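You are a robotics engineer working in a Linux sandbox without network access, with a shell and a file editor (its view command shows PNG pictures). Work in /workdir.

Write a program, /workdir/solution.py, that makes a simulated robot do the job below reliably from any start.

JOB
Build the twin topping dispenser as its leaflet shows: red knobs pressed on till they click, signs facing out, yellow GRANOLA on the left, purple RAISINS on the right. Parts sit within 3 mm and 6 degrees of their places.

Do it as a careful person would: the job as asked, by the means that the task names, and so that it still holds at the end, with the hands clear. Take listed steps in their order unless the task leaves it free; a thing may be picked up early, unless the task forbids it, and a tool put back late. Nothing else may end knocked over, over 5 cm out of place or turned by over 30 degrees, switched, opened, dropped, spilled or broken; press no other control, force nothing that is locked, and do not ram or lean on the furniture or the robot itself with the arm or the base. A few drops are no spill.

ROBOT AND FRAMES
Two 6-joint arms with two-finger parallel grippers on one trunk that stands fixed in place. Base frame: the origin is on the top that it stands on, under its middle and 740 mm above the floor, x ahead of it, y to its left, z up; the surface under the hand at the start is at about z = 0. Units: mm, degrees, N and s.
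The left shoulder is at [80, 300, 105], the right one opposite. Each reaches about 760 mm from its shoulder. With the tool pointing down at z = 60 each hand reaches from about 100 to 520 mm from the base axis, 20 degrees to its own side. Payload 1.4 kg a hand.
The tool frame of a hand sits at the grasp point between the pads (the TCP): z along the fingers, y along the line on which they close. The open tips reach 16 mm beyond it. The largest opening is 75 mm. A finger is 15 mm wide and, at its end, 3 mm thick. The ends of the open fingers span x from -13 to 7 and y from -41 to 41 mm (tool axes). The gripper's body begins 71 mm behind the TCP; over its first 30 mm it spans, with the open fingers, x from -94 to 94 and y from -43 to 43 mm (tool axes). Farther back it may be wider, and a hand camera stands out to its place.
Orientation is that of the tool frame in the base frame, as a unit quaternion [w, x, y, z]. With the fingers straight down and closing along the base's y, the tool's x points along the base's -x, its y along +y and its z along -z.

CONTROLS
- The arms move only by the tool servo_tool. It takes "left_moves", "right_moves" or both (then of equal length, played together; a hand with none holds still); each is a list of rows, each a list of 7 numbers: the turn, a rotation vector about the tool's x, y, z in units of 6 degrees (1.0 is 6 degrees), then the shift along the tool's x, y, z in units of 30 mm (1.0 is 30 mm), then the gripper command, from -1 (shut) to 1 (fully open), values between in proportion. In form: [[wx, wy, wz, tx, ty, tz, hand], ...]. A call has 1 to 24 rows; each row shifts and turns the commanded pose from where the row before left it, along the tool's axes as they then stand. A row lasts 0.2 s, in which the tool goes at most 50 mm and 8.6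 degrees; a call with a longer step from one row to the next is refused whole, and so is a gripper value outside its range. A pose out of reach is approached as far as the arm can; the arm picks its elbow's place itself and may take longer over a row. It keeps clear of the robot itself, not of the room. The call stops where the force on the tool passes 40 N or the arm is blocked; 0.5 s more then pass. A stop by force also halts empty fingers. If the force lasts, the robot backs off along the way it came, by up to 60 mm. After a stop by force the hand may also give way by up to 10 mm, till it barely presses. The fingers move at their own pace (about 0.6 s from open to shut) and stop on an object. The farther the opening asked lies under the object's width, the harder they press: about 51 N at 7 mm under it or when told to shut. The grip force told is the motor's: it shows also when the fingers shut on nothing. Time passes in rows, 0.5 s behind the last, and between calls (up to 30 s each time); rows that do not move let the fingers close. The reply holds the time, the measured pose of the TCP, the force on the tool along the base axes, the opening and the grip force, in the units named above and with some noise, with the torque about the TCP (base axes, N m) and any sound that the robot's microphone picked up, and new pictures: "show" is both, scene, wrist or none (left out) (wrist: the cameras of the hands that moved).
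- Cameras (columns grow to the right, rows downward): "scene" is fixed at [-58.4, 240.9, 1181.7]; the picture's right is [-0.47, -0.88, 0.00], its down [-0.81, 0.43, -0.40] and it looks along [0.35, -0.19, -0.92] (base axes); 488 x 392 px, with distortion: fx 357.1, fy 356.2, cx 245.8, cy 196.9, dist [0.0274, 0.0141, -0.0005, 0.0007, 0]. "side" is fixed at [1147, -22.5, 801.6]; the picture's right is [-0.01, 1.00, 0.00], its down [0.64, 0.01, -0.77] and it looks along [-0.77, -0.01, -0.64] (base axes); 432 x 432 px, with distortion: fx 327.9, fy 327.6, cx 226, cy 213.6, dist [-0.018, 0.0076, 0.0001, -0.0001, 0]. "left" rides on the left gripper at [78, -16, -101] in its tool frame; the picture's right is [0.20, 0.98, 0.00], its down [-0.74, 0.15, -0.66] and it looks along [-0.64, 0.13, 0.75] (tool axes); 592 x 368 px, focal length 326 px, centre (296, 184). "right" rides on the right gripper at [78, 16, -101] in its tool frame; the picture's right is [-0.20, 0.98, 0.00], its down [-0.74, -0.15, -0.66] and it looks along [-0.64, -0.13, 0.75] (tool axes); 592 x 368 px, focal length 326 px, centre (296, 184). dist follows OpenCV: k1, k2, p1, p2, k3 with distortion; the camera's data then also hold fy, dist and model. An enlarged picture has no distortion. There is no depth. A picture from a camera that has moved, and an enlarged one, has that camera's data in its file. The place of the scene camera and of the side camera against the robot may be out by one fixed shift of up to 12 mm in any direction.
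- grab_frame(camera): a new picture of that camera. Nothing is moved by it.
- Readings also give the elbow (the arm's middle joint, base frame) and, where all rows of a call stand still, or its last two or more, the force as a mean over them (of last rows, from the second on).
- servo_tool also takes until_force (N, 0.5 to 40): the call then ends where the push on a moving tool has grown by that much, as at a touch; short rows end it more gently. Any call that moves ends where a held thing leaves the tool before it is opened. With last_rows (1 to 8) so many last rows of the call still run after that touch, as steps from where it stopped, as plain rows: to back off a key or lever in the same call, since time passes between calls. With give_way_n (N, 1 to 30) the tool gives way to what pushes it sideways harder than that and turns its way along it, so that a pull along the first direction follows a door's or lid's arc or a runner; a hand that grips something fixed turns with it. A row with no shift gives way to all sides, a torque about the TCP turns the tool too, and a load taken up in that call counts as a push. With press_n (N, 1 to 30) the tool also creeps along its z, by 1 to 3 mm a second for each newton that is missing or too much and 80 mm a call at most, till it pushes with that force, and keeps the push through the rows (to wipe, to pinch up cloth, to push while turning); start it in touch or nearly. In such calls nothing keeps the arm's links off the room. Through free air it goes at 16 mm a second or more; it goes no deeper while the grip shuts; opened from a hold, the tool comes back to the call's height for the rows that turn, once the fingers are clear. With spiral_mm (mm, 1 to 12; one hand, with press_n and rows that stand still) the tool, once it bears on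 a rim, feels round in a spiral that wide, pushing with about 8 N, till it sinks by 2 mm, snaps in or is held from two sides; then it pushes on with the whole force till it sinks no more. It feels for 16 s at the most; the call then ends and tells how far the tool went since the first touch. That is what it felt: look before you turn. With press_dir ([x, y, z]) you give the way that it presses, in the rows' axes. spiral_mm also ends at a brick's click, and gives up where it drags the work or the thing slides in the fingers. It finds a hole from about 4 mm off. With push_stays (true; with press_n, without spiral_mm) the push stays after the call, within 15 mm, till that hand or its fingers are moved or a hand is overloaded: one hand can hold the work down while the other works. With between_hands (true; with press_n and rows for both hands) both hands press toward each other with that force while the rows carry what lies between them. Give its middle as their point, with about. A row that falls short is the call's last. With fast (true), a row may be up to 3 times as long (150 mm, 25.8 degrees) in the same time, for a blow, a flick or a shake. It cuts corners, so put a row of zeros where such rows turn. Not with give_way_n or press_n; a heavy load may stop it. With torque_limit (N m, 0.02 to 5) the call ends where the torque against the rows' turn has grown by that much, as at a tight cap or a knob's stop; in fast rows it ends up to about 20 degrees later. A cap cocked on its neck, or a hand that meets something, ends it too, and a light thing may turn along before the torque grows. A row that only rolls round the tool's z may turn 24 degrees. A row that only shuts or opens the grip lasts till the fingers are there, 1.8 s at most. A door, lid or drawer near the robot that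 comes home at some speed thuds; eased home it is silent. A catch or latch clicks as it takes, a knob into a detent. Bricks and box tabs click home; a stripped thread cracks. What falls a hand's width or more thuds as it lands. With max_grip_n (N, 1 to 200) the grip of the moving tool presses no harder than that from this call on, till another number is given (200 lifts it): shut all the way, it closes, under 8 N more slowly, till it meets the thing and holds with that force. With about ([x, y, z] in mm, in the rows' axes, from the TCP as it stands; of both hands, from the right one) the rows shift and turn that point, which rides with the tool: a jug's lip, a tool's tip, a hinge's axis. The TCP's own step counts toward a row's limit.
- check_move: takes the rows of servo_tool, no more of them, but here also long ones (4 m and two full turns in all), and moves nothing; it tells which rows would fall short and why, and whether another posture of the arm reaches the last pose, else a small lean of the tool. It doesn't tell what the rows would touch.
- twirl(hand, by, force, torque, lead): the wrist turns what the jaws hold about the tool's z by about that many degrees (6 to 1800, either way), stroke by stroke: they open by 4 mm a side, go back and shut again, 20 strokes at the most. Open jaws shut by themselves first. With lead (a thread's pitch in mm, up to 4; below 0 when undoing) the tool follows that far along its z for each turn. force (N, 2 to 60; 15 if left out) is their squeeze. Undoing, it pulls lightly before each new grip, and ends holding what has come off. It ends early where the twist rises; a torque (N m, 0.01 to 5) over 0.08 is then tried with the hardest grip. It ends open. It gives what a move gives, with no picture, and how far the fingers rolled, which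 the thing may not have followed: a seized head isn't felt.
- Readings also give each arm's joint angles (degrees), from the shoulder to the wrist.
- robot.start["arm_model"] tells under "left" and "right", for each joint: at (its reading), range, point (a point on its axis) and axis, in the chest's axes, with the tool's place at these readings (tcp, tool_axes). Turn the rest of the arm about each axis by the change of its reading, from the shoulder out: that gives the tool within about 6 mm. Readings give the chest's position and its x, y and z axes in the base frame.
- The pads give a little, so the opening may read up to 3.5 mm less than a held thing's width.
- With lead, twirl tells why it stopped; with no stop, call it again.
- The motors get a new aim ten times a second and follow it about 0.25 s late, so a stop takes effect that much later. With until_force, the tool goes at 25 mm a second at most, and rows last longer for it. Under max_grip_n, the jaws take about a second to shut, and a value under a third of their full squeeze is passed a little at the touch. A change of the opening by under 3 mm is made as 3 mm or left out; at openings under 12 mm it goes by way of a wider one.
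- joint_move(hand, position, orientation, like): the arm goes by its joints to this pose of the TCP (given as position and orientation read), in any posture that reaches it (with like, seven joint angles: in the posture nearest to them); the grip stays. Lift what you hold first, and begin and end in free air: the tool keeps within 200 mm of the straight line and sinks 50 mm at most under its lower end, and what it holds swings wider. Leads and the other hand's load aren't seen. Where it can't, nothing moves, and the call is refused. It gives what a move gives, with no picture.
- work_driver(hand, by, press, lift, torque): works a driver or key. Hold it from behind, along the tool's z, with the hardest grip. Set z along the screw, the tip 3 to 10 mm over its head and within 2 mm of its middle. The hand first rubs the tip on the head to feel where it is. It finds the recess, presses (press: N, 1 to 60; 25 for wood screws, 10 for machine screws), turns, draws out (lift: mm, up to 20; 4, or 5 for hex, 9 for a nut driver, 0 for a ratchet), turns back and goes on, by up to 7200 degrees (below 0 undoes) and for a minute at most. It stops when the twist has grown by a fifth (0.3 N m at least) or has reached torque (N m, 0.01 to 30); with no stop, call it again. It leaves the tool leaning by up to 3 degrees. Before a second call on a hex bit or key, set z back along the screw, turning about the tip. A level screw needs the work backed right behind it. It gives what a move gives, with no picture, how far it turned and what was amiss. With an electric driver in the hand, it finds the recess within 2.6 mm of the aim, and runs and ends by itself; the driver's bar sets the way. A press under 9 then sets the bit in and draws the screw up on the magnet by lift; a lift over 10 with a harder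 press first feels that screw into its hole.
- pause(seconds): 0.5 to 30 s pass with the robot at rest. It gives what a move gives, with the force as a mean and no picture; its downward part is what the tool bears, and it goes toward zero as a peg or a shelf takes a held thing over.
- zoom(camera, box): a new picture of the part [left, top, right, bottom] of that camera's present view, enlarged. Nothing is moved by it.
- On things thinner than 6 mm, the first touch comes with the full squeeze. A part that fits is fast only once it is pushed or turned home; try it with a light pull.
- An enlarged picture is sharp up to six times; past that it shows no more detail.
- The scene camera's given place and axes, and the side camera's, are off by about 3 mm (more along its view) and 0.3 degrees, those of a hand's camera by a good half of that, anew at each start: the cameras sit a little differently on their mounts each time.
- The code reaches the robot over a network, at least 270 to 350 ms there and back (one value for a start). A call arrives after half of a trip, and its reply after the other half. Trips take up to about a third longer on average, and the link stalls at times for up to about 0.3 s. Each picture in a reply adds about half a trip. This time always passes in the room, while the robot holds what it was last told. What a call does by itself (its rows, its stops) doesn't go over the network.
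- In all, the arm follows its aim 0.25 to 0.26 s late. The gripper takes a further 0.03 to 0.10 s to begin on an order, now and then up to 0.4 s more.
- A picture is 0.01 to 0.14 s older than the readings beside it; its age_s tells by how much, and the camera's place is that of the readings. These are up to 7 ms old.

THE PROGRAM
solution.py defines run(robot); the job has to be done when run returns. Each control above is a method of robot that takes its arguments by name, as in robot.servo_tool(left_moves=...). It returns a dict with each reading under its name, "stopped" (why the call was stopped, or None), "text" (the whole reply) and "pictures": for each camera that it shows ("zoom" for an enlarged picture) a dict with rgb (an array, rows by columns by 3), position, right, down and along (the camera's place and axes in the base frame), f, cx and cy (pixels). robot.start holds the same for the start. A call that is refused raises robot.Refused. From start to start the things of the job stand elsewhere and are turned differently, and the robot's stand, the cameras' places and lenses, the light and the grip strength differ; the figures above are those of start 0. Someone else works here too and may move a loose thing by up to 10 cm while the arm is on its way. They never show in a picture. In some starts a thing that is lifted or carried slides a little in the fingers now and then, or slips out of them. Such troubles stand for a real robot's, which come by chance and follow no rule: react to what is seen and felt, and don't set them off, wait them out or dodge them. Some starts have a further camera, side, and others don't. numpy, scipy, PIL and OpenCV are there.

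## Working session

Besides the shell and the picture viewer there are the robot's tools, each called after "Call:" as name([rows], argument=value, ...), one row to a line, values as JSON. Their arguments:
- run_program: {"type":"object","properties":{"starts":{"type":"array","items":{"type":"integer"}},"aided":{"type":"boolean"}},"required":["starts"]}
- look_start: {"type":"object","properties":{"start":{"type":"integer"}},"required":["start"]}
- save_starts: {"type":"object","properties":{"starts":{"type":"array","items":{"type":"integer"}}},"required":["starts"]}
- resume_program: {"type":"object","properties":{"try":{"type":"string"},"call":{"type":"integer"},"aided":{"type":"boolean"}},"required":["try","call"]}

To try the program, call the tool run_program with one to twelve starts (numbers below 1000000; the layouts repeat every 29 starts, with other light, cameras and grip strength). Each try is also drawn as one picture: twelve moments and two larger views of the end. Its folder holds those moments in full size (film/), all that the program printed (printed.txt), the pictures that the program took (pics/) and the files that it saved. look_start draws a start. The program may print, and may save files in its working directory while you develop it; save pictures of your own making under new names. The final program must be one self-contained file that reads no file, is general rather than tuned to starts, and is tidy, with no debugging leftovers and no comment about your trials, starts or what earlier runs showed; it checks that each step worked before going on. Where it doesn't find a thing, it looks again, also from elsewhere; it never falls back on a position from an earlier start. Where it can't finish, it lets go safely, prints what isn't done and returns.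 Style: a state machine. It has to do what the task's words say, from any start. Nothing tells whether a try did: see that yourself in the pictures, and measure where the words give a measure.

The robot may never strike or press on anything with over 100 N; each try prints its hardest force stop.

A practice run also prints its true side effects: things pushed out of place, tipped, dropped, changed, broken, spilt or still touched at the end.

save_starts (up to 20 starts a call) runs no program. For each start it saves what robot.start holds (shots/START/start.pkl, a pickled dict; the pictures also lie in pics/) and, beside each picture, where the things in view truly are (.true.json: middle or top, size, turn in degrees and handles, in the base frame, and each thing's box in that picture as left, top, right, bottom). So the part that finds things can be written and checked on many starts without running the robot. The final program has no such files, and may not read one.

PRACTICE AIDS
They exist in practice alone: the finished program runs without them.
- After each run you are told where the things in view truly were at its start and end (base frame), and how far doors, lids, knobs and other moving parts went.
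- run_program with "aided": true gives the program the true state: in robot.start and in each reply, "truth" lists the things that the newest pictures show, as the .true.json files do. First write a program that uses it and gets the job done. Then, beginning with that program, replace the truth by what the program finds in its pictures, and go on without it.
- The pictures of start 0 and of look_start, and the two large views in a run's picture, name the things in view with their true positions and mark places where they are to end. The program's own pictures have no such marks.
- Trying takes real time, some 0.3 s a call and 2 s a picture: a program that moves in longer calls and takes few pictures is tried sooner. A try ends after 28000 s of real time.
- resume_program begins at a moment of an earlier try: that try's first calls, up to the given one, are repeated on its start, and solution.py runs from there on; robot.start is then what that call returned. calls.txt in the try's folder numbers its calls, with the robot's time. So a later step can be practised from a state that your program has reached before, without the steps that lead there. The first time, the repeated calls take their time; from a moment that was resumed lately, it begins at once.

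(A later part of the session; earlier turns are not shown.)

```bash
cd /workdir && cat src/d_vision.py src/e_arm.py
```

```text
# ---------------------------------------------------------------- poses and how well they are known


class Node:
    """A frame that rides on a parent. The basis spans the ways in which its pose may be wrong."""

    def __init__(self, local, parent=None, shape=None, basis=np.eye(6)):
        self.local, self.parent, self.shape, self.basis = local.copy(), parent, shape, basis

    @property
    def pose(self):
        return self.local if self.parent is None else self.parent.pose @ self.local

    @pose.setter
    def pose(self, T):
        self.local = T.copy() if self.parent is None else inv(self.parent.pose) @ T

    def chain(self):
        return [self] if self.parent is None else self.parent.chain() + [self]


class Belief:
    """The joint covariance of all nodes whose pose is in doubt."""

    def __init__(self):
        self.slots, self.covariance = {}, np.zeros((0, 0))

    def doubt(self, node, spread, keep=0.0, about=None):
        """Keep a share of the node's doubt and add more, given in its own frame or in the frame about."""
        added = np.diag(np.square(spread))
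        if about is not None:
            T = inv(node.pose) @ about
            change = np.kron(np.eye(2), T[:3, :3])
            change[3:, :3] = cross(T[:3, 3], np.radians(T[:3, :3].T)).T
            added = change @ added @ change.T
        if node not in self.slots:
            self.slots[node] = len(self.covariance) + np.arange(len(added))
            self.covariance = np.pad(self.covariance, (0, len(added)))
        own = self.slots[node]
        self.covariance[own] *= keep
        self.covariance[:, own] *= keep
        self.covariance[np.ix_(own, own)] += added


# ---------------------------------------------------------------- pictures

HUES = {"green": (118, 22), "yellow": (78, 12), "orange": (52, 13), "red": (27, 13), "purple": (-58, 25)}


def camera_pose(picture):
    return axes_pose(picture["position"], picture["right"], picture["down"], picture["along"])


def ramp(x, low, high):
    return np.clip((x - low) / (high - low), 0, 1)


class View:
    """An undistorted picture, the node of its camera, and balls (x, y, z, r) that block its sight."""

    def __init__(self, picture, camera, balls=np.zeros((0, 4))):
        self.f, self.centre = picture["f"], np.array([picture["cx"], picture["cy"]]) - 0.5
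        self.rgb, self.camera, self.cache = np.ascontiguousarray(picture["rgb"]), camera, {}
        self.size = np.array(self.rgb.shape[1::-1])
        self.grey = np.median(self.rgb[::5, ::5].reshape(-1, 3), axis=0) + 1
        self.sight = np.full(self.rgb.shape[:2], 9999, np.uint16)
        pixels, depth = self.project(balls[:, :3])
        for k in np.argsort(-depth):
            if depth[k] > 1.5 * balls[k, 3] and np.abs(pixels[k]).max() < 1e4:
                radius = int(1.1 * self.f * balls[k, 3] / depth[k]) + 2
                cv2.circle(self.sight, tuple(pixels[k].astype(int).tolist()), radius, int(depth[k]), -1)

    def project(self, points):
        c = apply(inv(self.camera.pose), points)
        return self.centre + self.f * c[..., :2] / np.maximum(c[..., 2:], 1.0), c[..., 2]

    def shows(self, points):
        """Which points lie in the picture and clear of the balls."""
        pixels, depth = self.project(points)
        inside = np.all((pixels > 3) & (pixels < self.size - 4), axis=-1) & (depth > 15)
        u, v = np.where(inside[..., None], pixels, 0).astype(int).T
        return inside & (depth < self.sight[v, u])

    def levels(self):
        """The picture in units in which equal contrasts are about equally large."""
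        if "levels" not in self.cache:
            self.cache["levels"] = cv2.GaussianBlur(100 * np.log(self.rgb.astype(np.float32) + 40), (0, 0), 0.6)
        return self.cache["levels"]

    def grain(self):
        """The slope across an edge that noise alone makes."""
        if "grain" not in self.cache:
            strips = cv2.blur(self.levels(), (1, 7))[::7]
            slope = np.sqrt(((strips[:, 2:] - strips[:, :-2]) ** 2).mean(2)) / 2
            self.cache["grain"] = max(float(np.percentile(slope, 35)), 0.1)
        return self.cache["grain"]

    def edge_maps(self, blur):
        """For eight edge directions, how clearly such an edge lies at each pixel, in hundredths."""
        if blur not in self.cache:
            a = b = 0
            for channel in cv2.split(self.levels()):
                channel = cv2.GaussianBlur(channel, (0, 0), 0.9)
                gx, gy = cv2.Sobel(channel, -1, 1, 0, scale=0.072), cv2.Sobel(channel, -1, 0, 1, scale=0.072)
                a, b = a + gx * gx - gy * gy, b + 2 * gx * gy
            strength = np.hypot(a, b) + 1e-6
            noise = max(float(np.median(strength[::4, ::4])), 0.01)
            level = 100 * strength / (strength + 14 * noise + 0.5 * cv2.blur(strength, (7, 7)))
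            maps = np.zeros((8,) + level.shape, np.int8)
            for k, (c, s) in enumerate(turns(Z, 8)[:, :2, 0].tolist()):
                m = cv2.dilate(level * (np.maximum(a * c + b * s, 0) / strength) ** 2, np.ones((blur, blur), np.uint8))
                m = cv2.GaussianBlur(m, (0, 0), 0.5 * blur)
                maps[k] = m - 0.6 * cv2.blur(m, (10 * blur + 1, 10 * blur + 1))
            self.cache[blur] = maps
        return self.cache[blur]

    def likeness(self, colours, tint):
        """How much colours look like a tint, from 0 to 1, beside the grey of the table."""
        r, g, b = np.moveaxis(colours.astype(np.float32) / self.grey.astype(np.float32), -1, 0)
        u, v = (r - g) / (r + g + b + 0.25), (0.5 * (r + g) - b) / (r + g + b + 0.25)
        chroma, bright = np.hypot(u, v), (r + g + b) / 3
        if tint in HUES:
            hue, width = HUES[tint]
            return ramp(chroma, 0.04, 0.11) * np.exp(-0.5 * (wrap(np.degrees(np.arctan2(v, u)) - hue) / width) ** 2)
        if tint == "clear":
            return ramp(-u - v, 0, 0.04) * ramp(bright, 0.5, 0.75) * ramp(chroma, 0.16, 0.1)
        return ramp(chroma, 0.12, 0.06) * (ramp(bright, 0.95, 0.7) if tint == "dark" else ramp(bright, 0.9, 1.2))

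    def tint_of(self, node, others):
        """How much the node's place in the picture has the node's colour."""
        points = apply(node.pose, node.shape.inner)
        points = points[unhidden(self, points, [o for o in others if o is not node])]
        u, v = self.project(points)[0].round().astype(int).T
        return float(self.likeness(self.rgb[v, u], node.shape.tint).sum() / max(len(u), 4))


def unhidden(view, points, nodes):
    """Indices of the points that the view shows and that none of the nodes hides."""
    index, eye = np.flatnonzero(view.shows(points)), view.camera.pose[:3, 3]
    for node in nodes:
        if len(index):
            U = inv(node.pose)
            index = index[~node.shape.hides(apply(U, eye), apply(U, points[index]))]
    return index


def facing_edges(view, node, gap):
    """Indices of the node's edge points that face the view, about gap pixels apart."""
    shape = node.shape
    rays = shape.points - apply(inv(node.pose), view.camera.pose[:3, 3])
    distance = np.linalg.norm(rays, axis=1)
    index = np.flatnonzero(shape.rank < EDGE_STEP * view.f / (distance * gap))
    rays = rays[index] / distance[index, None]
    face1, face2 = (rays * shape.n1[index]).sum(1), (rays * shape.n2[index]).sum(1)
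    crease = (np.minimum(face1, face2) < 0) | shape.clear[index] | shape.hollow[index]
    across = np.linalg.norm(cross(rays, shape.run[index]), axis=1)
    dense = shape.rank[index] < EDGE_STEP * view.f * across / (distance[index] * gap)
    return index[np.where(shape.smooth[index], face1 * face2 < 0, crease) & dense & (across > 0.35)]


def visible_edges(view, node, others, gap):
    index = facing_edges(view, node, gap)
    points = apply(node.pose, node.shape.points[index] + 0.3 * node.shape.out[index])
    return index[unhidden(view, points, [node] + [o for o in others if o is not node])]


def edge_geometry(view, node, index):
    """World points, their pixels, the edges' normals in the picture and the pixels' rate per mm."""
    T, C = node.pose, view.camera.pose
    points = apply(T, node.shape.points[index])
    c = (points - C[:3, 3]) @ C[:3, :3]
    c[:, 2] = np.maximum(c[:, 2], 1.0)
    ray = c[:, :2] / c[:, 2:]
    run = node.shape.run[index] @ T[:3, :3].T @ C[:3, :3]
    tangent = unit(run[:, :2] - ray * run[:, 2:])
    normal = np.c_[-tangent[:, 1], tangent[:, 0]]
    rate = np.c_[normal, -(normal * ray).sum(1)] * (view.f / c[:, 2:])
    return points, view.centre + view.f * ray, normal, rate @ C[:3, :3].T


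def direction_bins(normal):
    return np.round(np.arctan2(normal[:, 1], normal[:, 0]) * 8 / np.pi).astype(int) % 8


def edge_peaks(view, pixels, normal, reach):
    """The three clearest edges across each model edge: their offsets and how sure they are."""
    steps = np.arange(-reach - 2, reach + 3, dtype=np.float32)
    taps = np.array([-3, -1.5, 0, 1.5, 3], np.float32)
    n = normal.astype(np.float32)[:, None, None, :]
    grid = pixels.astype(np.float32)[:, None, None, :] + n * steps[:, None, None] \
        + n[..., ::-1] * np.float32([1, -1]) * taps[:, None]
    image = cv2.remap(view.levels(), grid.reshape(len(pixels), -1, 2), None, cv2.INTER_LINEAR,
                      borderMode=cv2.BORDER_REPLICATE)
    profile = image.reshape(len(pixels), len(steps), len(taps), 3).mean(2)
    slope = np.sqrt(((profile[:, 2:] - profile[:, :-2]) ** 2).mean(2)) / 2
    before, here, after = slope[:, :-2], slope[:, 1:-1], slope[:, 2:]
    height = np.where((here > before) & (here >= after), here, 0)
    best = np.argsort(-height, axis=1)[:, :3]
    before, here, after, height = (np.take_along_axis(a, best, 1) for a in (before, here, after, height))
    offset = steps[2:-2][best] + np.clip(0.5 * (after - before) / np.maximum(2 * here - before - after, 1e-6), -1, 1)
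    sure = height ** 2 / (height ** 2 + (4.5 * view.grain()) ** 2 + (0.25 * height[:, :1]) ** 2)
    return offset, sure ** 2


# ---------------------------------------------------------------- fitting shapes to pictures


class Fit:
    """Moves all doubtful nodes within their doubt till the things' edges meet those in the views."""

    def __init__(self, belief, views, things, hiders):
        self.belief, self.views, self.things, self.hiders = belief, views, things, hiders
        chains = [n for end in things + [v.camera for v in views] for n in end.chain()]
        self.free = [n for n in dict.fromkeys(chains) if n in belief.slots]
        self.slots = np.concatenate([belief.slots[n] for n in self.free])
        ends = np.cumsum([n.basis.shape[1] for n in self.free])
        self.columns = {n: slice(end - n.basis.shape[1], end) for n, end in zip(self.free, ends)}
        self.origin = [n.local for n in self.free]
        self.covariance = belief.covariance[np.ix_(self.slots, self.slots)]
        self.prior = self.hessian = np.linalg.inv(self.covariance)
        self.error, self.rough = np.zeros(len(self.slots)), self.covariance
        self.support, self.seen = {}, {}

    def move_to(self, error):
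        self.error = error
        for node, origin in zip(self.free, self.origin):
            node.local = origin @ untwist(node.basis @ error[self.columns[node]])

    def jacobian(self, view, node, points, rate):
        motion = np.zeros((6, len(self.slots)))
        for sign, end in ((1, node), (-1, view.camera)):
            T = np.eye(4)
            for link in end.chain():
                T = T @ link.local
                if link in self.columns:
                    spin, slide = np.radians(T[:3, :3] @ link.basis[:3]), T[:3, :3] @ link.basis[3:]
                    motion[:, self.columns[link]] += sign * np.vstack([spin, slide + cross(T[:3, 3], spin.T).T])
        return np.hstack([cross(points, rate), rate]) @ motion

    def template(self, view, pairs):
        parts = [edge_geometry(view, node, index) for node, index in pairs]
        rows = [self.jacobian(view, node, part[0], part[3]) for (node, _), part in zip(pairs, parts)]
        return np.concatenate([p[1] for p in parts]), np.concatenate([p[2] for p in parts]), np.concatenate(rows)

    def align(self, view, things):
        """Find the things roughly, by sliding their edges over the view in likely attitudes."""
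        pairs = [(t, visible_edges(view, t, self.hiders, 8)) for t in things]
        total = sum(len(index) for _, index in pairs)
        if total < 12:
            return
        pairs = [(t, index[::1 + total // 130]) for t, index in pairs]
        pixels, normal, J = self.template(view, pairs)
        sliding = np.linalg.solve(normal.T @ normal + 0.01 * np.eye(2), normal.T @ J)
        bending = J - normal @ sliding
        slide_spread = sliding @ self.rough @ sliding.T + 4 * np.eye(2)
        gain = self.rough @ sliding.T @ np.linalg.inv(slide_spread)
        root = np.linalg.cholesky(self.rough - gain @ sliding @ self.rough + 1e-9 * np.eye(len(J.T)))
        _, sizes, modes = np.linalg.svd(bending @ root / np.sqrt(len(J)), full_matrices=False)
        reach = int(min(3 * np.sqrt(np.linalg.eigvalsh(slide_spread)[-1]), 120))
        if reach < 9 and sizes[0] < 2:
            return
        counts = np.minimum((sizes[:3] / 1.6).astype(int), (4, 2, 1))
        steps = np.arange(-reach, reach + 1, 2)
        shifts = np.stack(np.meshgrid(steps, steps), -1)
        unlikely = 0.004 * (shifts @ np.linalg.inv(slide_spread) * shifts).sum(-1)
        maps = np.pad(view.edge_maps(3), ((0, 0), (reach, reach), (reach, reach)))
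        start, best = self.error, (-np.inf, self.error)
        for amounts in itertools.product(*(np.arange(-c, c + 1) * 2.4 / (c + 0.5) for c in counts)):
            error = start + root @ modes[:3].T @ amounts
            self.move_to(error)
            pixels = np.concatenate([view.project(apply(t.pose, t.shape.points[index]))[0] for t, index in pairs])
            pixels = np.clip(pixels.round().astype(int), 0, view.size - 1)
            score = np.zeros(unlikely.shape, np.int16)
            for (u, v), k in zip(pixels.tolist(), direction_bins(normal).tolist()):
                score += maps[k, v:v + 2 * reach + 1:2, u:u + 2 * reach + 1:2]
            score = score / (100 * len(pixels)) - unlikely - 0.004 * np.square(amounts).sum()
            if score.max() > best[0]:
                best = score.max(), error + gain @ shifts.reshape(-1, 2)[score.argmax()]
        self.move_to(best[1])
        self.rough = np.linalg.inv(np.linalg.inv(self.rough) + J.T @ J / len(J))

    def refine(self, reaches=(8, 4, 3)):
        """Sets, for each thing, how many of its edge points are seen and what share of them is met."""
        pairs, met = [], np.zeros(0)
        for stage, reach in enumerate(reaches):
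            if stage == 0 or reaches[stage - 1] > 4:
                pairs = [(v, t, visible_edges(v, t, self.hiders, 7)) for v in self.views for t in self.things]
                pairs = [pair for pair in pairs if len(pair[2]) > 2]
            if not pairs:
                break
            parts = []
            for view, thing, index in pairs:
                points, pixels, normal, rate = edge_geometry(view, thing, index)
                slack = np.hypot(0.45, 0.12 * np.linalg.norm(rate, axis=1))
                crowd = np.full(len(index), 1 / (2 + len(index) / 40))
                parts.append((self.jacobian(view, thing, points, rate), *edge_peaks(view, pixels, normal, reach),
                              slack, crowd))
            J, offset, sure, slack, crowd = (np.concatenate(c) for c in zip(*parts))
            step = np.zeros(len(self.error))
            for width in np.geomspace(0.5 * reach, 0.12 * reach, 6):
                spread = np.hypot(width, slack)
                like = sure * np.exp(-0.5 * ((offset - (J @ step)[:, None]) / spread[:, None]) ** 2)
                share = like / (0.12 + like.sum(1, keepdims=True))
                weight = share.sum(1) * crowd / spread ** 2
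                aim = (share * offset).sum(1) / np.maximum(share.sum(1), 1e-9)
                self.hessian = self.prior + J.T @ (J * weight[:, None])
                step = np.linalg.solve(self.hessian, J.T @ (weight * aim) - self.prior @ self.error)
            self.move_to(self.error + step)
            met = (sure * np.exp(-0.5 * ((offset - (J @ step)[:, None]) / (slack[:, None] + 0.35)) ** 2)).max(1)
        owners = np.array([self.things.index(t) for _, t, index in pairs for _ in index], int)
        for k, thing in enumerate(self.things):
            self.seen[thing] = int((owners == k).sum())
            self.support[thing] = float(met[owners == k].sum() / max(self.seen[thing], 1)) if pairs else 0.0
        return self

    def undo(self):
        self.move_to(np.zeros(len(self.error)))

    def accept(self):
        """Hand what was learnt on to all other nodes in the belief."""
        belief = self.belief
        gain = belief.covariance[:, self.slots] @ self.prior
        change = gain @ self.error
        covariance = belief.covariance - gain @ (self.covariance - np.linalg.inv(self.hessian)) @ gain.T
        belief.covariance = (covariance + covariance.T) / 2
        for node, slots in belief.slots.items():
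            if node not in self.columns:
                node.local = node.local @ untwist(node.basis @ change[slots])


# ---------------------------------------------------------------- the arms

LOW = np.array([-148.0, -88.0, 22.0, -89.0, -84.0, -119.0])
HIGH = np.array([148.0, 118.0, 175.0, 89.0, 84.0, 119.0])
LINKS = np.array([[0, 0, 0], [20, 0, 0], [0, 0, 264], [245, 0, 60], [74, 0, 0], [0, 0, 0]], float)
JOINT_AXES = (2, 1, 1, 1, 2, 0)
TOOL = shift(166.3, 0, -44) @ turn(Y, 90)
WIDEST = 75.0
BASE_DOUBT = (0.5, 0.6, 0.1, 10, 6, 2.5)
JOINT_DOUBT = (0.8, 0.6, 0.6, 2.8, 2.3, 3.5)
MOUNT_DOUBT = (0.2, 0.2, 0.2, 1.2, 1.2, 1.2)
WOBBLE = np.array([0.25, 0.25, 0.25, 1.0, 1.0, 1.0])


def link_steps(q):
    """Each link's pose in the link before it, for joint angles of any leading shape."""
    a = np.radians(np.asarray(q, float) - (0, 0, 90, 0, 0, 0))
    step = np.zeros(a.shape + (4, 4))
    step[..., :3, 3], step[..., 3, 3] = LINKS, 1
    for k, axis in enumerate(JOINT_AXES):
        i, j = (axis + 1) % 3, (axis + 2) % 3
        step[..., k, axis, axis] = 1
        step[..., k, i, i] = step[..., k, j, j] = np.cos(a[..., k])
        step[..., k, j, i], step[..., k, i, j] = np.sin(a[..., k]), -np.sin(a[..., k])
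    return step


def frames(base, q, tool=TOOL):
    """Poses of the six links and the tool."""
    chain = list(itertools.accumulate(np.moveaxis(link_steps(q), -3, 0), np.matmul, initial=base))[1:]
    return np.stack(chain + [chain[-1] @ tool], -3)


def inverse(T):
    """Joint angles for tool poses seen from the shoulder; NaN where the arm is too short."""
    x, y, z = T[..., :3, 0], T[..., :3, 1], T[..., :3, 2]
    wrist = T[..., :3, 3] - TOOL[0, 3] * z + TOOL[2, 3] * x
    heading = np.arctan2(wrist[..., 1], wrist[..., 0])
    c, s = np.cos(heading), np.sin(heading)
    swing = np.arcsin(np.clip(c * z[..., 1] - s * z[..., 0], -1, 1))
    pitch = np.arctan2(-z[..., 2], c * z[..., 0] + s * z[..., 1])
    pitch = np.where(pitch < -np.pi / 2, pitch + 2 * np.pi, pitch)
    up = np.stack([np.sin(pitch) * c, np.sin(pitch) * s, np.cos(pitch)], -1)
    roll = np.arctan2((y * up).sum(-1), -(x * up).sum(-1))
    u = np.hypot(wrist[..., 0], wrist[..., 1]) - LINKS[1, 0] - LINKS[4, 0] * np.cos(pitch)
    v = wrist[..., 2] + LINKS[4, 0] * np.sin(pitch)
    upper, fore, span = LINKS[2, 2], norm(LINKS[3]), np.hypot(u, v)
    cosine = (upper ** 2 + span ** 2 - fore ** 2) / (2 * upper * span)
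    lean = np.arctan2(u, v) - np.arccos(np.where(np.abs(cosine) <= 1, cosine, np.nan))
    slope = np.arctan2(upper * np.cos(lean) - v, u - upper * np.sin(lean)) + np.arctan2(LINKS[3, 2], LINKS[3, 0])
    return np.degrees(np.stack([heading, lean, slope - lean + np.pi / 2, pitch - slope, swing, roll], -1))


def leeway(q):
    """Degrees to the nearest joint limit or to a wrist over the first axis; negative if out of reach."""
    lean, slope, pitch = np.moveaxis(np.radians(np.cumsum(q[..., 1:4], -1) - (0, 90, 90)), -1, 0)
    out = LINKS[1, 0] + LINKS[2, 2] * np.sin(lean) + LINKS[3, 0] * np.cos(slope) + LINKS[3, 2] * np.sin(slope) \
        + LINKS[4, 0] * np.cos(pitch)
    return np.nan_to_num(np.minimum(np.minimum(q - LOW, HIGH - q).min(-1), (out - 90) / 4), nan=-99.0)


def row_of_balls(first, last, radius, count):
    return np.c_[np.linspace(first, last, count), np.full(count, radius)]


def finger_balls():
    """Balls (x, y, z, r) that fill the finger on the side of +y when the gripper is shut."""
    rows = ((14, -8, 2, 3), (9, -14, 2.5, 3), (3, -22, 3.3, 3), (-4, -30, 4.2, 3), (-12, -37, 5.3, 3),
            (-22, -45, 6.6, 3), (-34, -57, 8.3, 4), (-48, -76, 10, 4), (-63, -97, 12, 5))
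    return np.vstack([row_of_balls((x + r, r, z), (7 - r, r, z), r, count) for z, x, r, count in rows])


def body_balls(camera):
    rails = [row_of_balls((-85, y, -75), (-4, y, -75), 17, 4) for y in (-29, 0, 29)]
    head = camera + (5, 0, -7)
    return np.vstack(rails + [row_of_balls((-44, 0, -105), (-44, 0, -165), 35, 3), [(-82, 0, -98, 20), (*head, 21)],
                              row_of_balls((-8, 5, -117), head - (22, 0, 0), 9, 5)])


FINGER_BALLS = finger_balls()
LINK_BALLS = {1: row_of_balls((0, 0, 0), (0, 0, 264), (50, 44, 40, 39, 40, 45, 50), 7),
              2: row_of_balls((35, 0, 55), (245, 0, 60), (48, 43, 39, 39, 43, 46), 6),
              3: np.vstack([row_of_balls((74, 0, 35), (74, 0, 72), 44, 2), [(30, 0, 45, 48)]])}
LINK_COUNT = sum(len(balls) for balls in LINK_BALLS.values())
MAST = np.vstack([[(0, 0, 10, 58)], row_of_balls((0, 0, 60), (-119, 4, 658), 36, 14), [(-119, 4, 700, 90)]])
FEET = {name: np.vstack([row_of_balls((60, 300 * side - 80, -18), (60, 300 * side + 80, -18), 48, 5),
                         row_of_balls((60, 300 * side, 40), (60, 300 * side, 90), 52, 2)]) for name, side in SIDE.items()}
FURNITURE = np.vstack([MAST, *FEET.values()])


class Arm:
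    """One arm: what it reads, what it was last told, and where its hand truly is."""

    def __init__(self, name, belief, start, finger):
        self.name, self.belief = name, belief
        self.shoulder = shift(60, 300 * SIDE[name], 105)
        self.base = parent = Node(self.shoulder)
        belief.doubt(self.base, BASE_DOUBT)
        self.links, self.joints = [], []
        for axis, spread in zip(JOINT_AXES, JOINT_DOUBT):
            self.links.append(Node(np.eye(4), parent))
            parent = Node(np.eye(4), self.links[-1], basis=np.eye(6)[:, [axis]])
            self.joints.append(parent)
            belief.doubt(parent, [spread])
        self.hand = Node(TOOL, parent)
        belief.doubt(self.hand, WOBBLE)
        reading = quaternion_pose(start[name + "_position"], start[name + "_orientation"])
        self.mount = inv(reading) @ camera_pose(start["pictures"][name])
        self.camera = Node(self.mount, self.hand)
        belief.doubt(self.camera, MOUNT_DOUBT)
        self.fingers = [Node(mirror(1, side), self.hand, finger) for side in (1, -1)]
        self.body = body_balls(self.mount[:3, 3])
        self.q, self.load, self.opening = np.zeros(6), None, WIDEST
        self.read(start)
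        self.rest()

    def rest(self):
        """Take it that the robot's command for this arm is where the arm is."""
        self.aim, self.goal, self.trim = self.reading, self.q, np.zeros(6)

    def read(self, reply):
        self.gap, self.force = reply[self.name + "_finger_gap"], np.array(reply[self.name + "_wrist_force"])
        self.stand_at(quaternion_pose(reply[self.name + "_position"], reply[self.name + "_orientation"]))
        for finger, side in zip(self.fingers, (1, -1)):
            finger.local = shift(0, side * self.gap / 2, 0) @ mirror(1, side)

    def stand_at(self, reading):
        """Take a new reading of the tool; what the joints' offsets don't explain fades with the way gone."""
        q = inverse(inv(self.shoulder) @ reading)
        q = self.q if np.isnan(q).any() else q
        keep = np.exp(-0.005 - norm(q - self.q) / 40)
        self.q, self.reading = q, reading
        self.hand.local = blend(TOOL, self.hand.local, keep)
        self.belief.doubt(self.hand, WOBBLE * np.sqrt(1 - keep ** 2), keep)
        for link, step in zip(self.links, link_steps(q)):
            link.local = step

    def lag(self):
        """The turn and shift, along the base axes, that the hand still lacks to its goal."""
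        goal = self.reading_at(self.goal)
        return np.r_[rotvec(goal @ inv(self.reading)), goal[:3, 3] - self.reading[:3, 3]]

    def offsets(self):
        return np.array([rotvec(joint.local)[axis] for joint, axis in zip(self.joints, JOINT_AXES)])

    def solve(self, T):
        """The joint readings at which the hand truly has these poses."""
        return inverse(inv(self.base.pose) @ T @ inv(self.hand.local) @ TOOL) - self.offsets()

    def frames(self, q):
        return frames(self.base.pose, q + self.offsets(), self.hand.local)

    def reading_at(self, q):
        return frames(self.shoulder, q)[..., 6, :, :]

    def hand_balls(self, gap):
        """Balls (x, y, z, r) of the hand in its own frame, for openings of any leading shape."""
        finger = FINGER_BALLS + np.multiply.outer(np.asarray(gap) / 2, (0, 1, 0, 0))[..., None, :]
        body = np.broadcast_to(self.body, finger.shape[:-2] + self.body.shape)
        return np.concatenate([finger, finger * (1, -1, 1, 1), body], -2)

    def balls(self, q, gap):
        """Balls of the hand and then of the links, in the base frame."""
        F = self.frames(q)
        parts = [(6, self.hand_balls(gap)), *LINK_BALLS.items()]
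        return np.concatenate([carry(F[..., k, :, :], balls) for k, balls in parts], -2)


def carry(T, balls):
    centres = balls[..., :3] @ np.swapaxes(T[..., :3, :3], -1, -2) + T[..., None, :3, 3]
    return np.concatenate([centres, np.broadcast_to(balls[..., 3:], centres.shape[:-1] + (1,))], -1)
```

```bash
cd /workdir && cat src/f_rig.py src/g_kinds.py
```

```text
# ---------------------------------------------------------------- talking to the robot

TRAVEL, CREEP = 38.0, 9.0
TRIM_LIMIT = np.array([5, 5, 5, 18, 18, 22])


class Setback(Exception):
    """A step didn't work out; the text says why."""


def resample(corners, count):
    """Points at even steps of the index along a chain of corners."""
    corners = np.asarray(corners, float)
    return np.column_stack([np.interp(count, np.arange(len(corners)), column) for column in corners.T])


def paced(arm, corners, pace):
    """Joint readings, one for each row, that follow the corners at up to pace mm a row and ease in and out."""
    index = np.linspace(0, len(corners) - 1, 12 * len(corners))
    q = resample(corners, index)
    T = arm.reading_at(q)
    way = np.linalg.norm(np.diff(T[:, :3, 3], axis=0), axis=1)
    angle = np.degrees(np.linalg.norm(np.diff(T[:, :3, :3], axis=0), axis=(1, 2))) / np.sqrt(2)
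    effort = np.cumsum(np.max([way, 5.0 * angle, 4.0 * np.abs(np.diff(q, axis=0)).max(1)], axis=0) + 1e-6) / pace
    for count in itertools.count(1):
        steps = np.minimum(np.minimum(np.arange(count) + 1, count - np.arange(count)) / 2.5, 1)
        if steps.sum() >= effort[-1]:
            return resample(corners, np.interp(np.cumsum(steps) / steps.sum() * effort[-1], effort, index[1:]))


class Rig:
    """Both arms and all cameras."""

    def __init__(self, robot):
        self.robot, self.belief = robot, Belief()
        finger = finger_shape()
        self.arms = {name: Arm(name, self.belief, robot.start, finger) for name in SIDE}
        self.cameras = {name: arm.camera for name, arm in self.arms.items()}
        self.lenses = {name: (p["f"], np.array([p["cx"], p["cy"]]), np.array(p["rgb"].shape[1::-1]))
                       for name, p in robot.start["pictures"].items()}
        self.fixed = [name for name in self.lenses if name not in SIDE]
        for name in self.fixed:
            self.cameras[name] = Node(camera_pose(robot.start["pictures"][name]))
            self.belief.doubt(self.cameras[name], (0.3, 0.3, 0.3, 8, 8, 9))

    def call(self, control, **arguments):
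        try:
            reply = getattr(self.robot, control)(**arguments)
        except self.robot.Refused as refusal:
            raise Setback(f"{control} was refused: {refusal}")
        for name, arm in self.arms.items():
            if name + "_position" in reply:
                arm.read(reply)
        return reply

    def play(self, paths, **options):
        """Send each arm through its joint readings, one a row. Gives the last reply."""
        count = max(len(path) for path in paths.values())
        for first in range(0, count, 24):
            moves, aims = {}, {}
            for arm, path in paths.items():
                q = np.asarray(path)[np.minimum(np.arange(first, min(first + 24, count)), len(path) - 1)]
                poses = moved(arm.reading_at(q), arm.trim[3:])
                poses[:, :3, :3] = turn(arm.trim[:3])[:3, :3] @ poses[:, :3, :3]
                poses = [arm.aim, *poses]
                steps = [twist(inv(a) @ b) for a, b in itertools.pairwise(poses)]
                grip = 2 * arm.opening / WIDEST - 1
                moves[arm.name + "_moves"] = [[*(s[:3] / 6).tolist(), *(s[3:] / 30).tolist(), grip] for s in steps]
                aims[arm] = poses[-1], q[-1]
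            reply = self.call("servo_tool", **moves, **options)
            for arm in paths:
                arm.aim, arm.goal = aims[arm]
            if reply["stopped"]:
                for arm in paths:
                    arm.rest()
                raise Setback(f"the move stopped: {reply['stopped']}")
        return reply

    def move(self, routes, pace=TRAVEL, **options):
        """Take each arm from where it is through the corners of its route."""
        return self.play({arm: paced(arm, [arm.goal, *route], pace) for arm, route in routes.items()}, **options)

    def line(self, arm, T, pace=CREEP, **options):
        """Take the hand straight to a pose."""
        start = arm.frames(arm.goal)[6]
        way, angle = apart(start, T)
        q = arm.solve(np.array([blend(start, T, s) for s in np.linspace(0, 1, int(way / 10 + angle / 3) + 2)[1:]]))
        if leeway(q).min() < -1:
            raise Setback(f"the {arm.name} arm doesn't reach")
        return self.move({arm: q}, pace, **options)

    def settle(self, arm, within, tries=3):
        """Trim the command till the hand is within so many mm of its goal."""
        for _ in range(tries):
            lag = arm.lag()
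            if max(1.2 * norm(lag[:3]), norm(lag[3:])) < within:
                break
            arm.trim = np.clip(arm.trim + 0.75 * lag, -TRIM_LIMIT, TRIM_LIMIT)
            self.play({arm: [arm.goal]})

    def grip(self, arm, opening, **options):
        arm.opening = float(np.clip(opening, 0, WIDEST))
        return self.play({arm: [arm.goal]}, **options)

    def blockers(self, camera):
        """Balls of the robot that stand in a camera's way; its own fingers are modelled as shapes."""
        return np.vstack([FURNITURE] + [arm.balls(arm.q, arm.gap) for arm in self.arms.values() if arm.name != camera])

    def pixels(self, camera, points):
        f, centre, _ = self.lenses[camera]
        c = apply(inv(self.cameras[camera].pose), points)
        return centre + f * c[..., :2] / np.maximum(c[..., 2:], 1.0)

    def sees(self, camera, points):
        """The share of the points that lie in a camera's picture and clear of the robot."""
        pixels, eye = self.pixels(camera, points), self.cameras[camera].pose[:3, 3]
        inside = np.all((pixels > 0) & (pixels < self.lenses[camera][2]), axis=1)
        balls, rays = self.blockers(camera), points - eye
        ahead = np.clip((balls[:, :3] - eye) @ rays.T / (rays ** 2).sum(1), 0, 1)
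        miss = np.linalg.norm(eye + ahead[..., None] * rays - balls[:, None, :3], axis=2)
        return float((inside & (miss > balls[:, 3:]).all(0)).mean())

    def picture(self, camera, box=None):
        if box is None:
            picture = self.call("grab_frame", camera=camera)["pictures"][camera]
        else:
            picture = self.call("zoom", camera=camera, box=[int(b) for b in box])["pictures"]["zoom"]
        if camera in self.arms:
            self.arms[camera].stand_at(camera_pose(picture) @ inv(self.arms[camera].mount))
        return picture

    def view(self, camera, points=None):
        """A view of all that a hand's camera sees, or one enlarged on the points; None if they are out of sight."""
        box = None
        if points is not None:
            size = self.lenses[camera][2]
            pixels = np.clip(self.pixels(camera, points), 0, size)
            if np.ptp(pixels, axis=0).min() < 6:
                return None
            span = size * np.clip(((np.ptp(pixels, axis=0) + 8) / size).max(), 1 / 6, 0.98)
            corner = np.clip((pixels.min(0) + pixels.max(0) - span) / 2, 0, size - span)
            box = (*corner, *(corner + span))
        return View(self.picture(camera, box), self.cameras[camera], self.blockers(camera))

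    def panorama(self, camera, points, detail):
        """One view, with detail pixels to the mm, pieced together from enlargements that cover the points."""
        f, centre, size = self.lenses[camera]
        scale = max(detail * self.cameras[camera].pose[2, 3] / f, 1.1)
        pixels = self.pixels(camera, points)
        pixels = pixels[np.all((pixels > 0) & (pixels < size), axis=1)]
        low, high, span = pixels.min(0), pixels.max(0), size / scale
        counts = np.ceil((high - low) / (0.94 * span)).astype(int)
        rgb = np.zeros((*(scale * (high - low)).astype(int)[::-1], 3), np.uint8)
        filled = np.zeros(rgb.shape[:2], bool)
        for tile in sorted(itertools.product(*map(range, counts)), key=lambda tile: norm(tile - (counts - 1) / 2)):
            middle = low + (np.array(tile) + 0.5) * (high - low) / counts
            if np.all(np.abs(pixels - middle) < span / 2, axis=1).any():
                corner = np.clip(middle - span / 2, 0, size - span)
                part = self.picture(camera, (*corner, *(corner + span)))
                k = scale * f / part["f"]
                offset = scale * (centre - low) - 0.5 - k * (np.array([part["cx"], part["cy"]]) - 0.5)
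                piece = cv2.warpAffine(part["rgb"], np.c_[k * np.eye(2), offset], rgb.shape[1::-1], None, cv2.INTER_LINEAR)
                own = cv2.erode(np.uint8(piece.any(2)), np.ones((5, 5))) > 0
                both = own & filled
                gain = np.median((rgb[both] + 1.0) / (piece[both] + 1.0), axis=0) if both.sum() > 200 else 1.0
                rgb[own], filled = np.clip(piece[own] * gain, 0, 255), filled | own
        rgb[~filled] = np.median(rgb[filled][::9], axis=0)
        cx, cy = scale * (centre - low)
        return View({"rgb": rgb, "f": scale * f, "cx": cx, "cy": cy}, self.cameras[camera], self.blockers(camera))


# ---------------------------------------------------------------- how each kind of part is held and put in

PAD = np.array([-2.0, 0.0, 8.0])


def pinch(point, axis, width, cost=0.0, depth=PAD[2]):
    """Holds (tool pose in the part, width, cost) that close along an axis on a point, from all around that axis."""
    axis = unit(axis)
    first = unit(cross(axis, X if abs(axis[2]) > 0.9 else Z))
    frame = axes_pose(point, first, axis, cross(first, axis))
    return [(frame @ flip @ lean @ shift(-PAD[0], 0, -depth), width, cost) for flip in turns(Z, 2) for lean in turns(Y, 40)]


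def downward(heights, drops=(0,)):
    """Ways straight down, one for each height at which the part may be let go."""
    return [[(0, 0, h) for h in (*heights, drop)] for drop in drops]


SIGNS = ("granola", "raisins")
HALF_TURN = turn(Z, 180)
LOOKALIKES = {"pan": [HALF_TURN], "housing": [turn(Z, 90)], "wheel": [HALF_TURN], "hopper": list(turns(Z, 4)[1:])}


class Kind:
    """Each way lists offsets from the seat: those where the part is lined up, one just inside the base part,
    and the one where it is let go."""

    def __init__(self, name, shape, symmetry=None, holds=(), seat=None, base=None, ways=(), rests=(), grip=200):
        self.name, self.shape, self.seat, self.base, self.grip = name, shape, seat, base, grip
        self.symmetry = np.eye(4)[None] if symmetry is None else symmetry
        self.lookalikes = LOOKALIKES.get(name, [])
        self.ways = np.array(ways, float)
        self.rests = [moved(R, -Z * apply(R, shape.hull)[:, 2].min()) for R in (np.eye(4), *rests)]
        self.delivered = moved(self.rests[0], 4 * Z * (name in SIGNS))
        twins = {min(map(tuple, (self.symmetry @ hold[0] + 1e-4).round(1).reshape(-1, 16))): hold for hold in holds}
        self.holds = list(twins.values())

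    def period(self, rest):
        """The turn on the table after which the thing looks the same again."""
        return 360 / np.isclose((rest @ self.symmetry @ inv(rest))[:, 2, 2], 1).sum()

    def twin(self, pose, like):
        """Of the poses that look the same as this one, the one nearest to like."""
        twins = pose @ self.symmetry
        return twins[np.argmax((twins[:, :3, :3] * like[:3, :3]).sum((1, 2)))]


def make_kinds():
    quarters = turns(Z, 4)[:, :3, :3]
    pan = pinch((0, -65.5, 16), X, 27.2, 0, 10) + pinch((0, 53.2, 13), Y, 2.4, 1, 10) \
        + [h for x in (-38.8, 38.8) for h in pinch((x, 0, 13), X, 2.4, 1, 10)]
    wheel = pinch((0, 0, 17), X, 24.6) + pinch((0, 0, 19), Y, 44, 0.5, 10) + pinch((0, -41, 0), X, 10, 1.5)
    hopper = [h for R in quarters for y in (-27, 0, 27) for h in pinch(R @ (46.75, y, 94), R @ X, 2.5, abs(y) / 15)]
    sign = pinch((0, 0, 33), Y, 4, 0.5, 11) + pinch((0, 0, 32), X, 50, 0, 11)
    cover = [h for a in range(0, 90, 18) for h in pinch((0, 0, 23), turn(Z, a)[:3, 0], 23.4, 0, 9)]
    signs = [Kind(name, sign_shape(tint), None, sign, shift(0, -51, 187.4), "hopper", downward((50, 31.5, 23), (15, 18, 21)))
             for name, tint in zip(SIGNS, ("yellow", "purple"))]
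    under_shelf = [[(x, y, z), (0, -7, z), (0, -7, 10), (0, -7, 0.5), (0, 0, 0)]
                   for x, y in ((0, -92), (-120, -20), (120, -20)) for z in (18, 40)]
    kinds = [
        Kind("stand", stand_shape()), Kind("rack", rack_shape(), turns(Z, 2)), Kind("leaflet", leaflet_shape()),
        Kind("pan", pan_shape(), None, pan, shift(0, -13.2, 9), None, under_shelf),
        Kind("chute", chute_shape(), turns(Z, 24), pinch((0, 0, 33), X, 57), shift(0, 0, 57.4), None,
             downward((62, 31, 23), (0, 8, 12, 16))),
        Kind("housing", housing_shape(), turns(Z, 2), pinch((0, 0, 28), X, 58) + pinch((0, 0, 22), Y, 58, 1),
             shift(0, 0, 95.4), None, downward((32, 16, 6), (0, 3))),
        Kind("wheel", wheel_shape(), turns(Y, 6), wheel, shift(0, 0, 127.6), "housing", downward((44, 19.5, 7), (0, 3))),
        Kind("knob", knob_shape(), turns(Z, 24), pinch((0, 0, 22), X, 40.8) + pinch((0, 0, 22), X, 40.8, 0.5, 12),
             shift(0, -32, 127.6) @ ALONG_Y, "wheel", [[(0, -y, 0) for y in (38, 24, 15, 0)]]),
        Kind("hopper", hopper_shape(), None, hopper, shift(0, 0, 123.4), "housing", downward((38, 15.5, 5))),
        *signs,
        Kind("cover", cover_shape(), turns(Z, 4), cover, shift(0, 0, 222.4), "hopper", downward((24, 10, 3), (0, 2)))]
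    return {kind.name: kind for kind in kinds}


STOCK = {"leaflet": 1, "stand": 1, "pan": 2, "wheel": 2, "knob": 2, "granola": 1, "raisins": 1, "rack": 1, "housing": 2,
         "cover": 2, "chute": 2, "hopper": 2}
STEPS = (("pan", "pan"), ("chute", "chute"), ("housing", "housing"), ("wheel", "wheel"), ("knob", "knob"),
         ("hopper", "hopper"), SIGNS, ("cover", "cover"))


class Thing(Node):
    """A thing that lies on the table, rides in a hand, or sits at a station of the stand."""

    def __init__(self, kind, pose):
        super().__init__(pose, shape=kind.shape)
        self.kind, self.station, self.relays = kind, None, 0

    def ride_on(self, parent, pose):
        self.parent = parent
        self.pose = pose

    @property
    def middle(self):
        return apply(self.pose, self.shape.middle)
```

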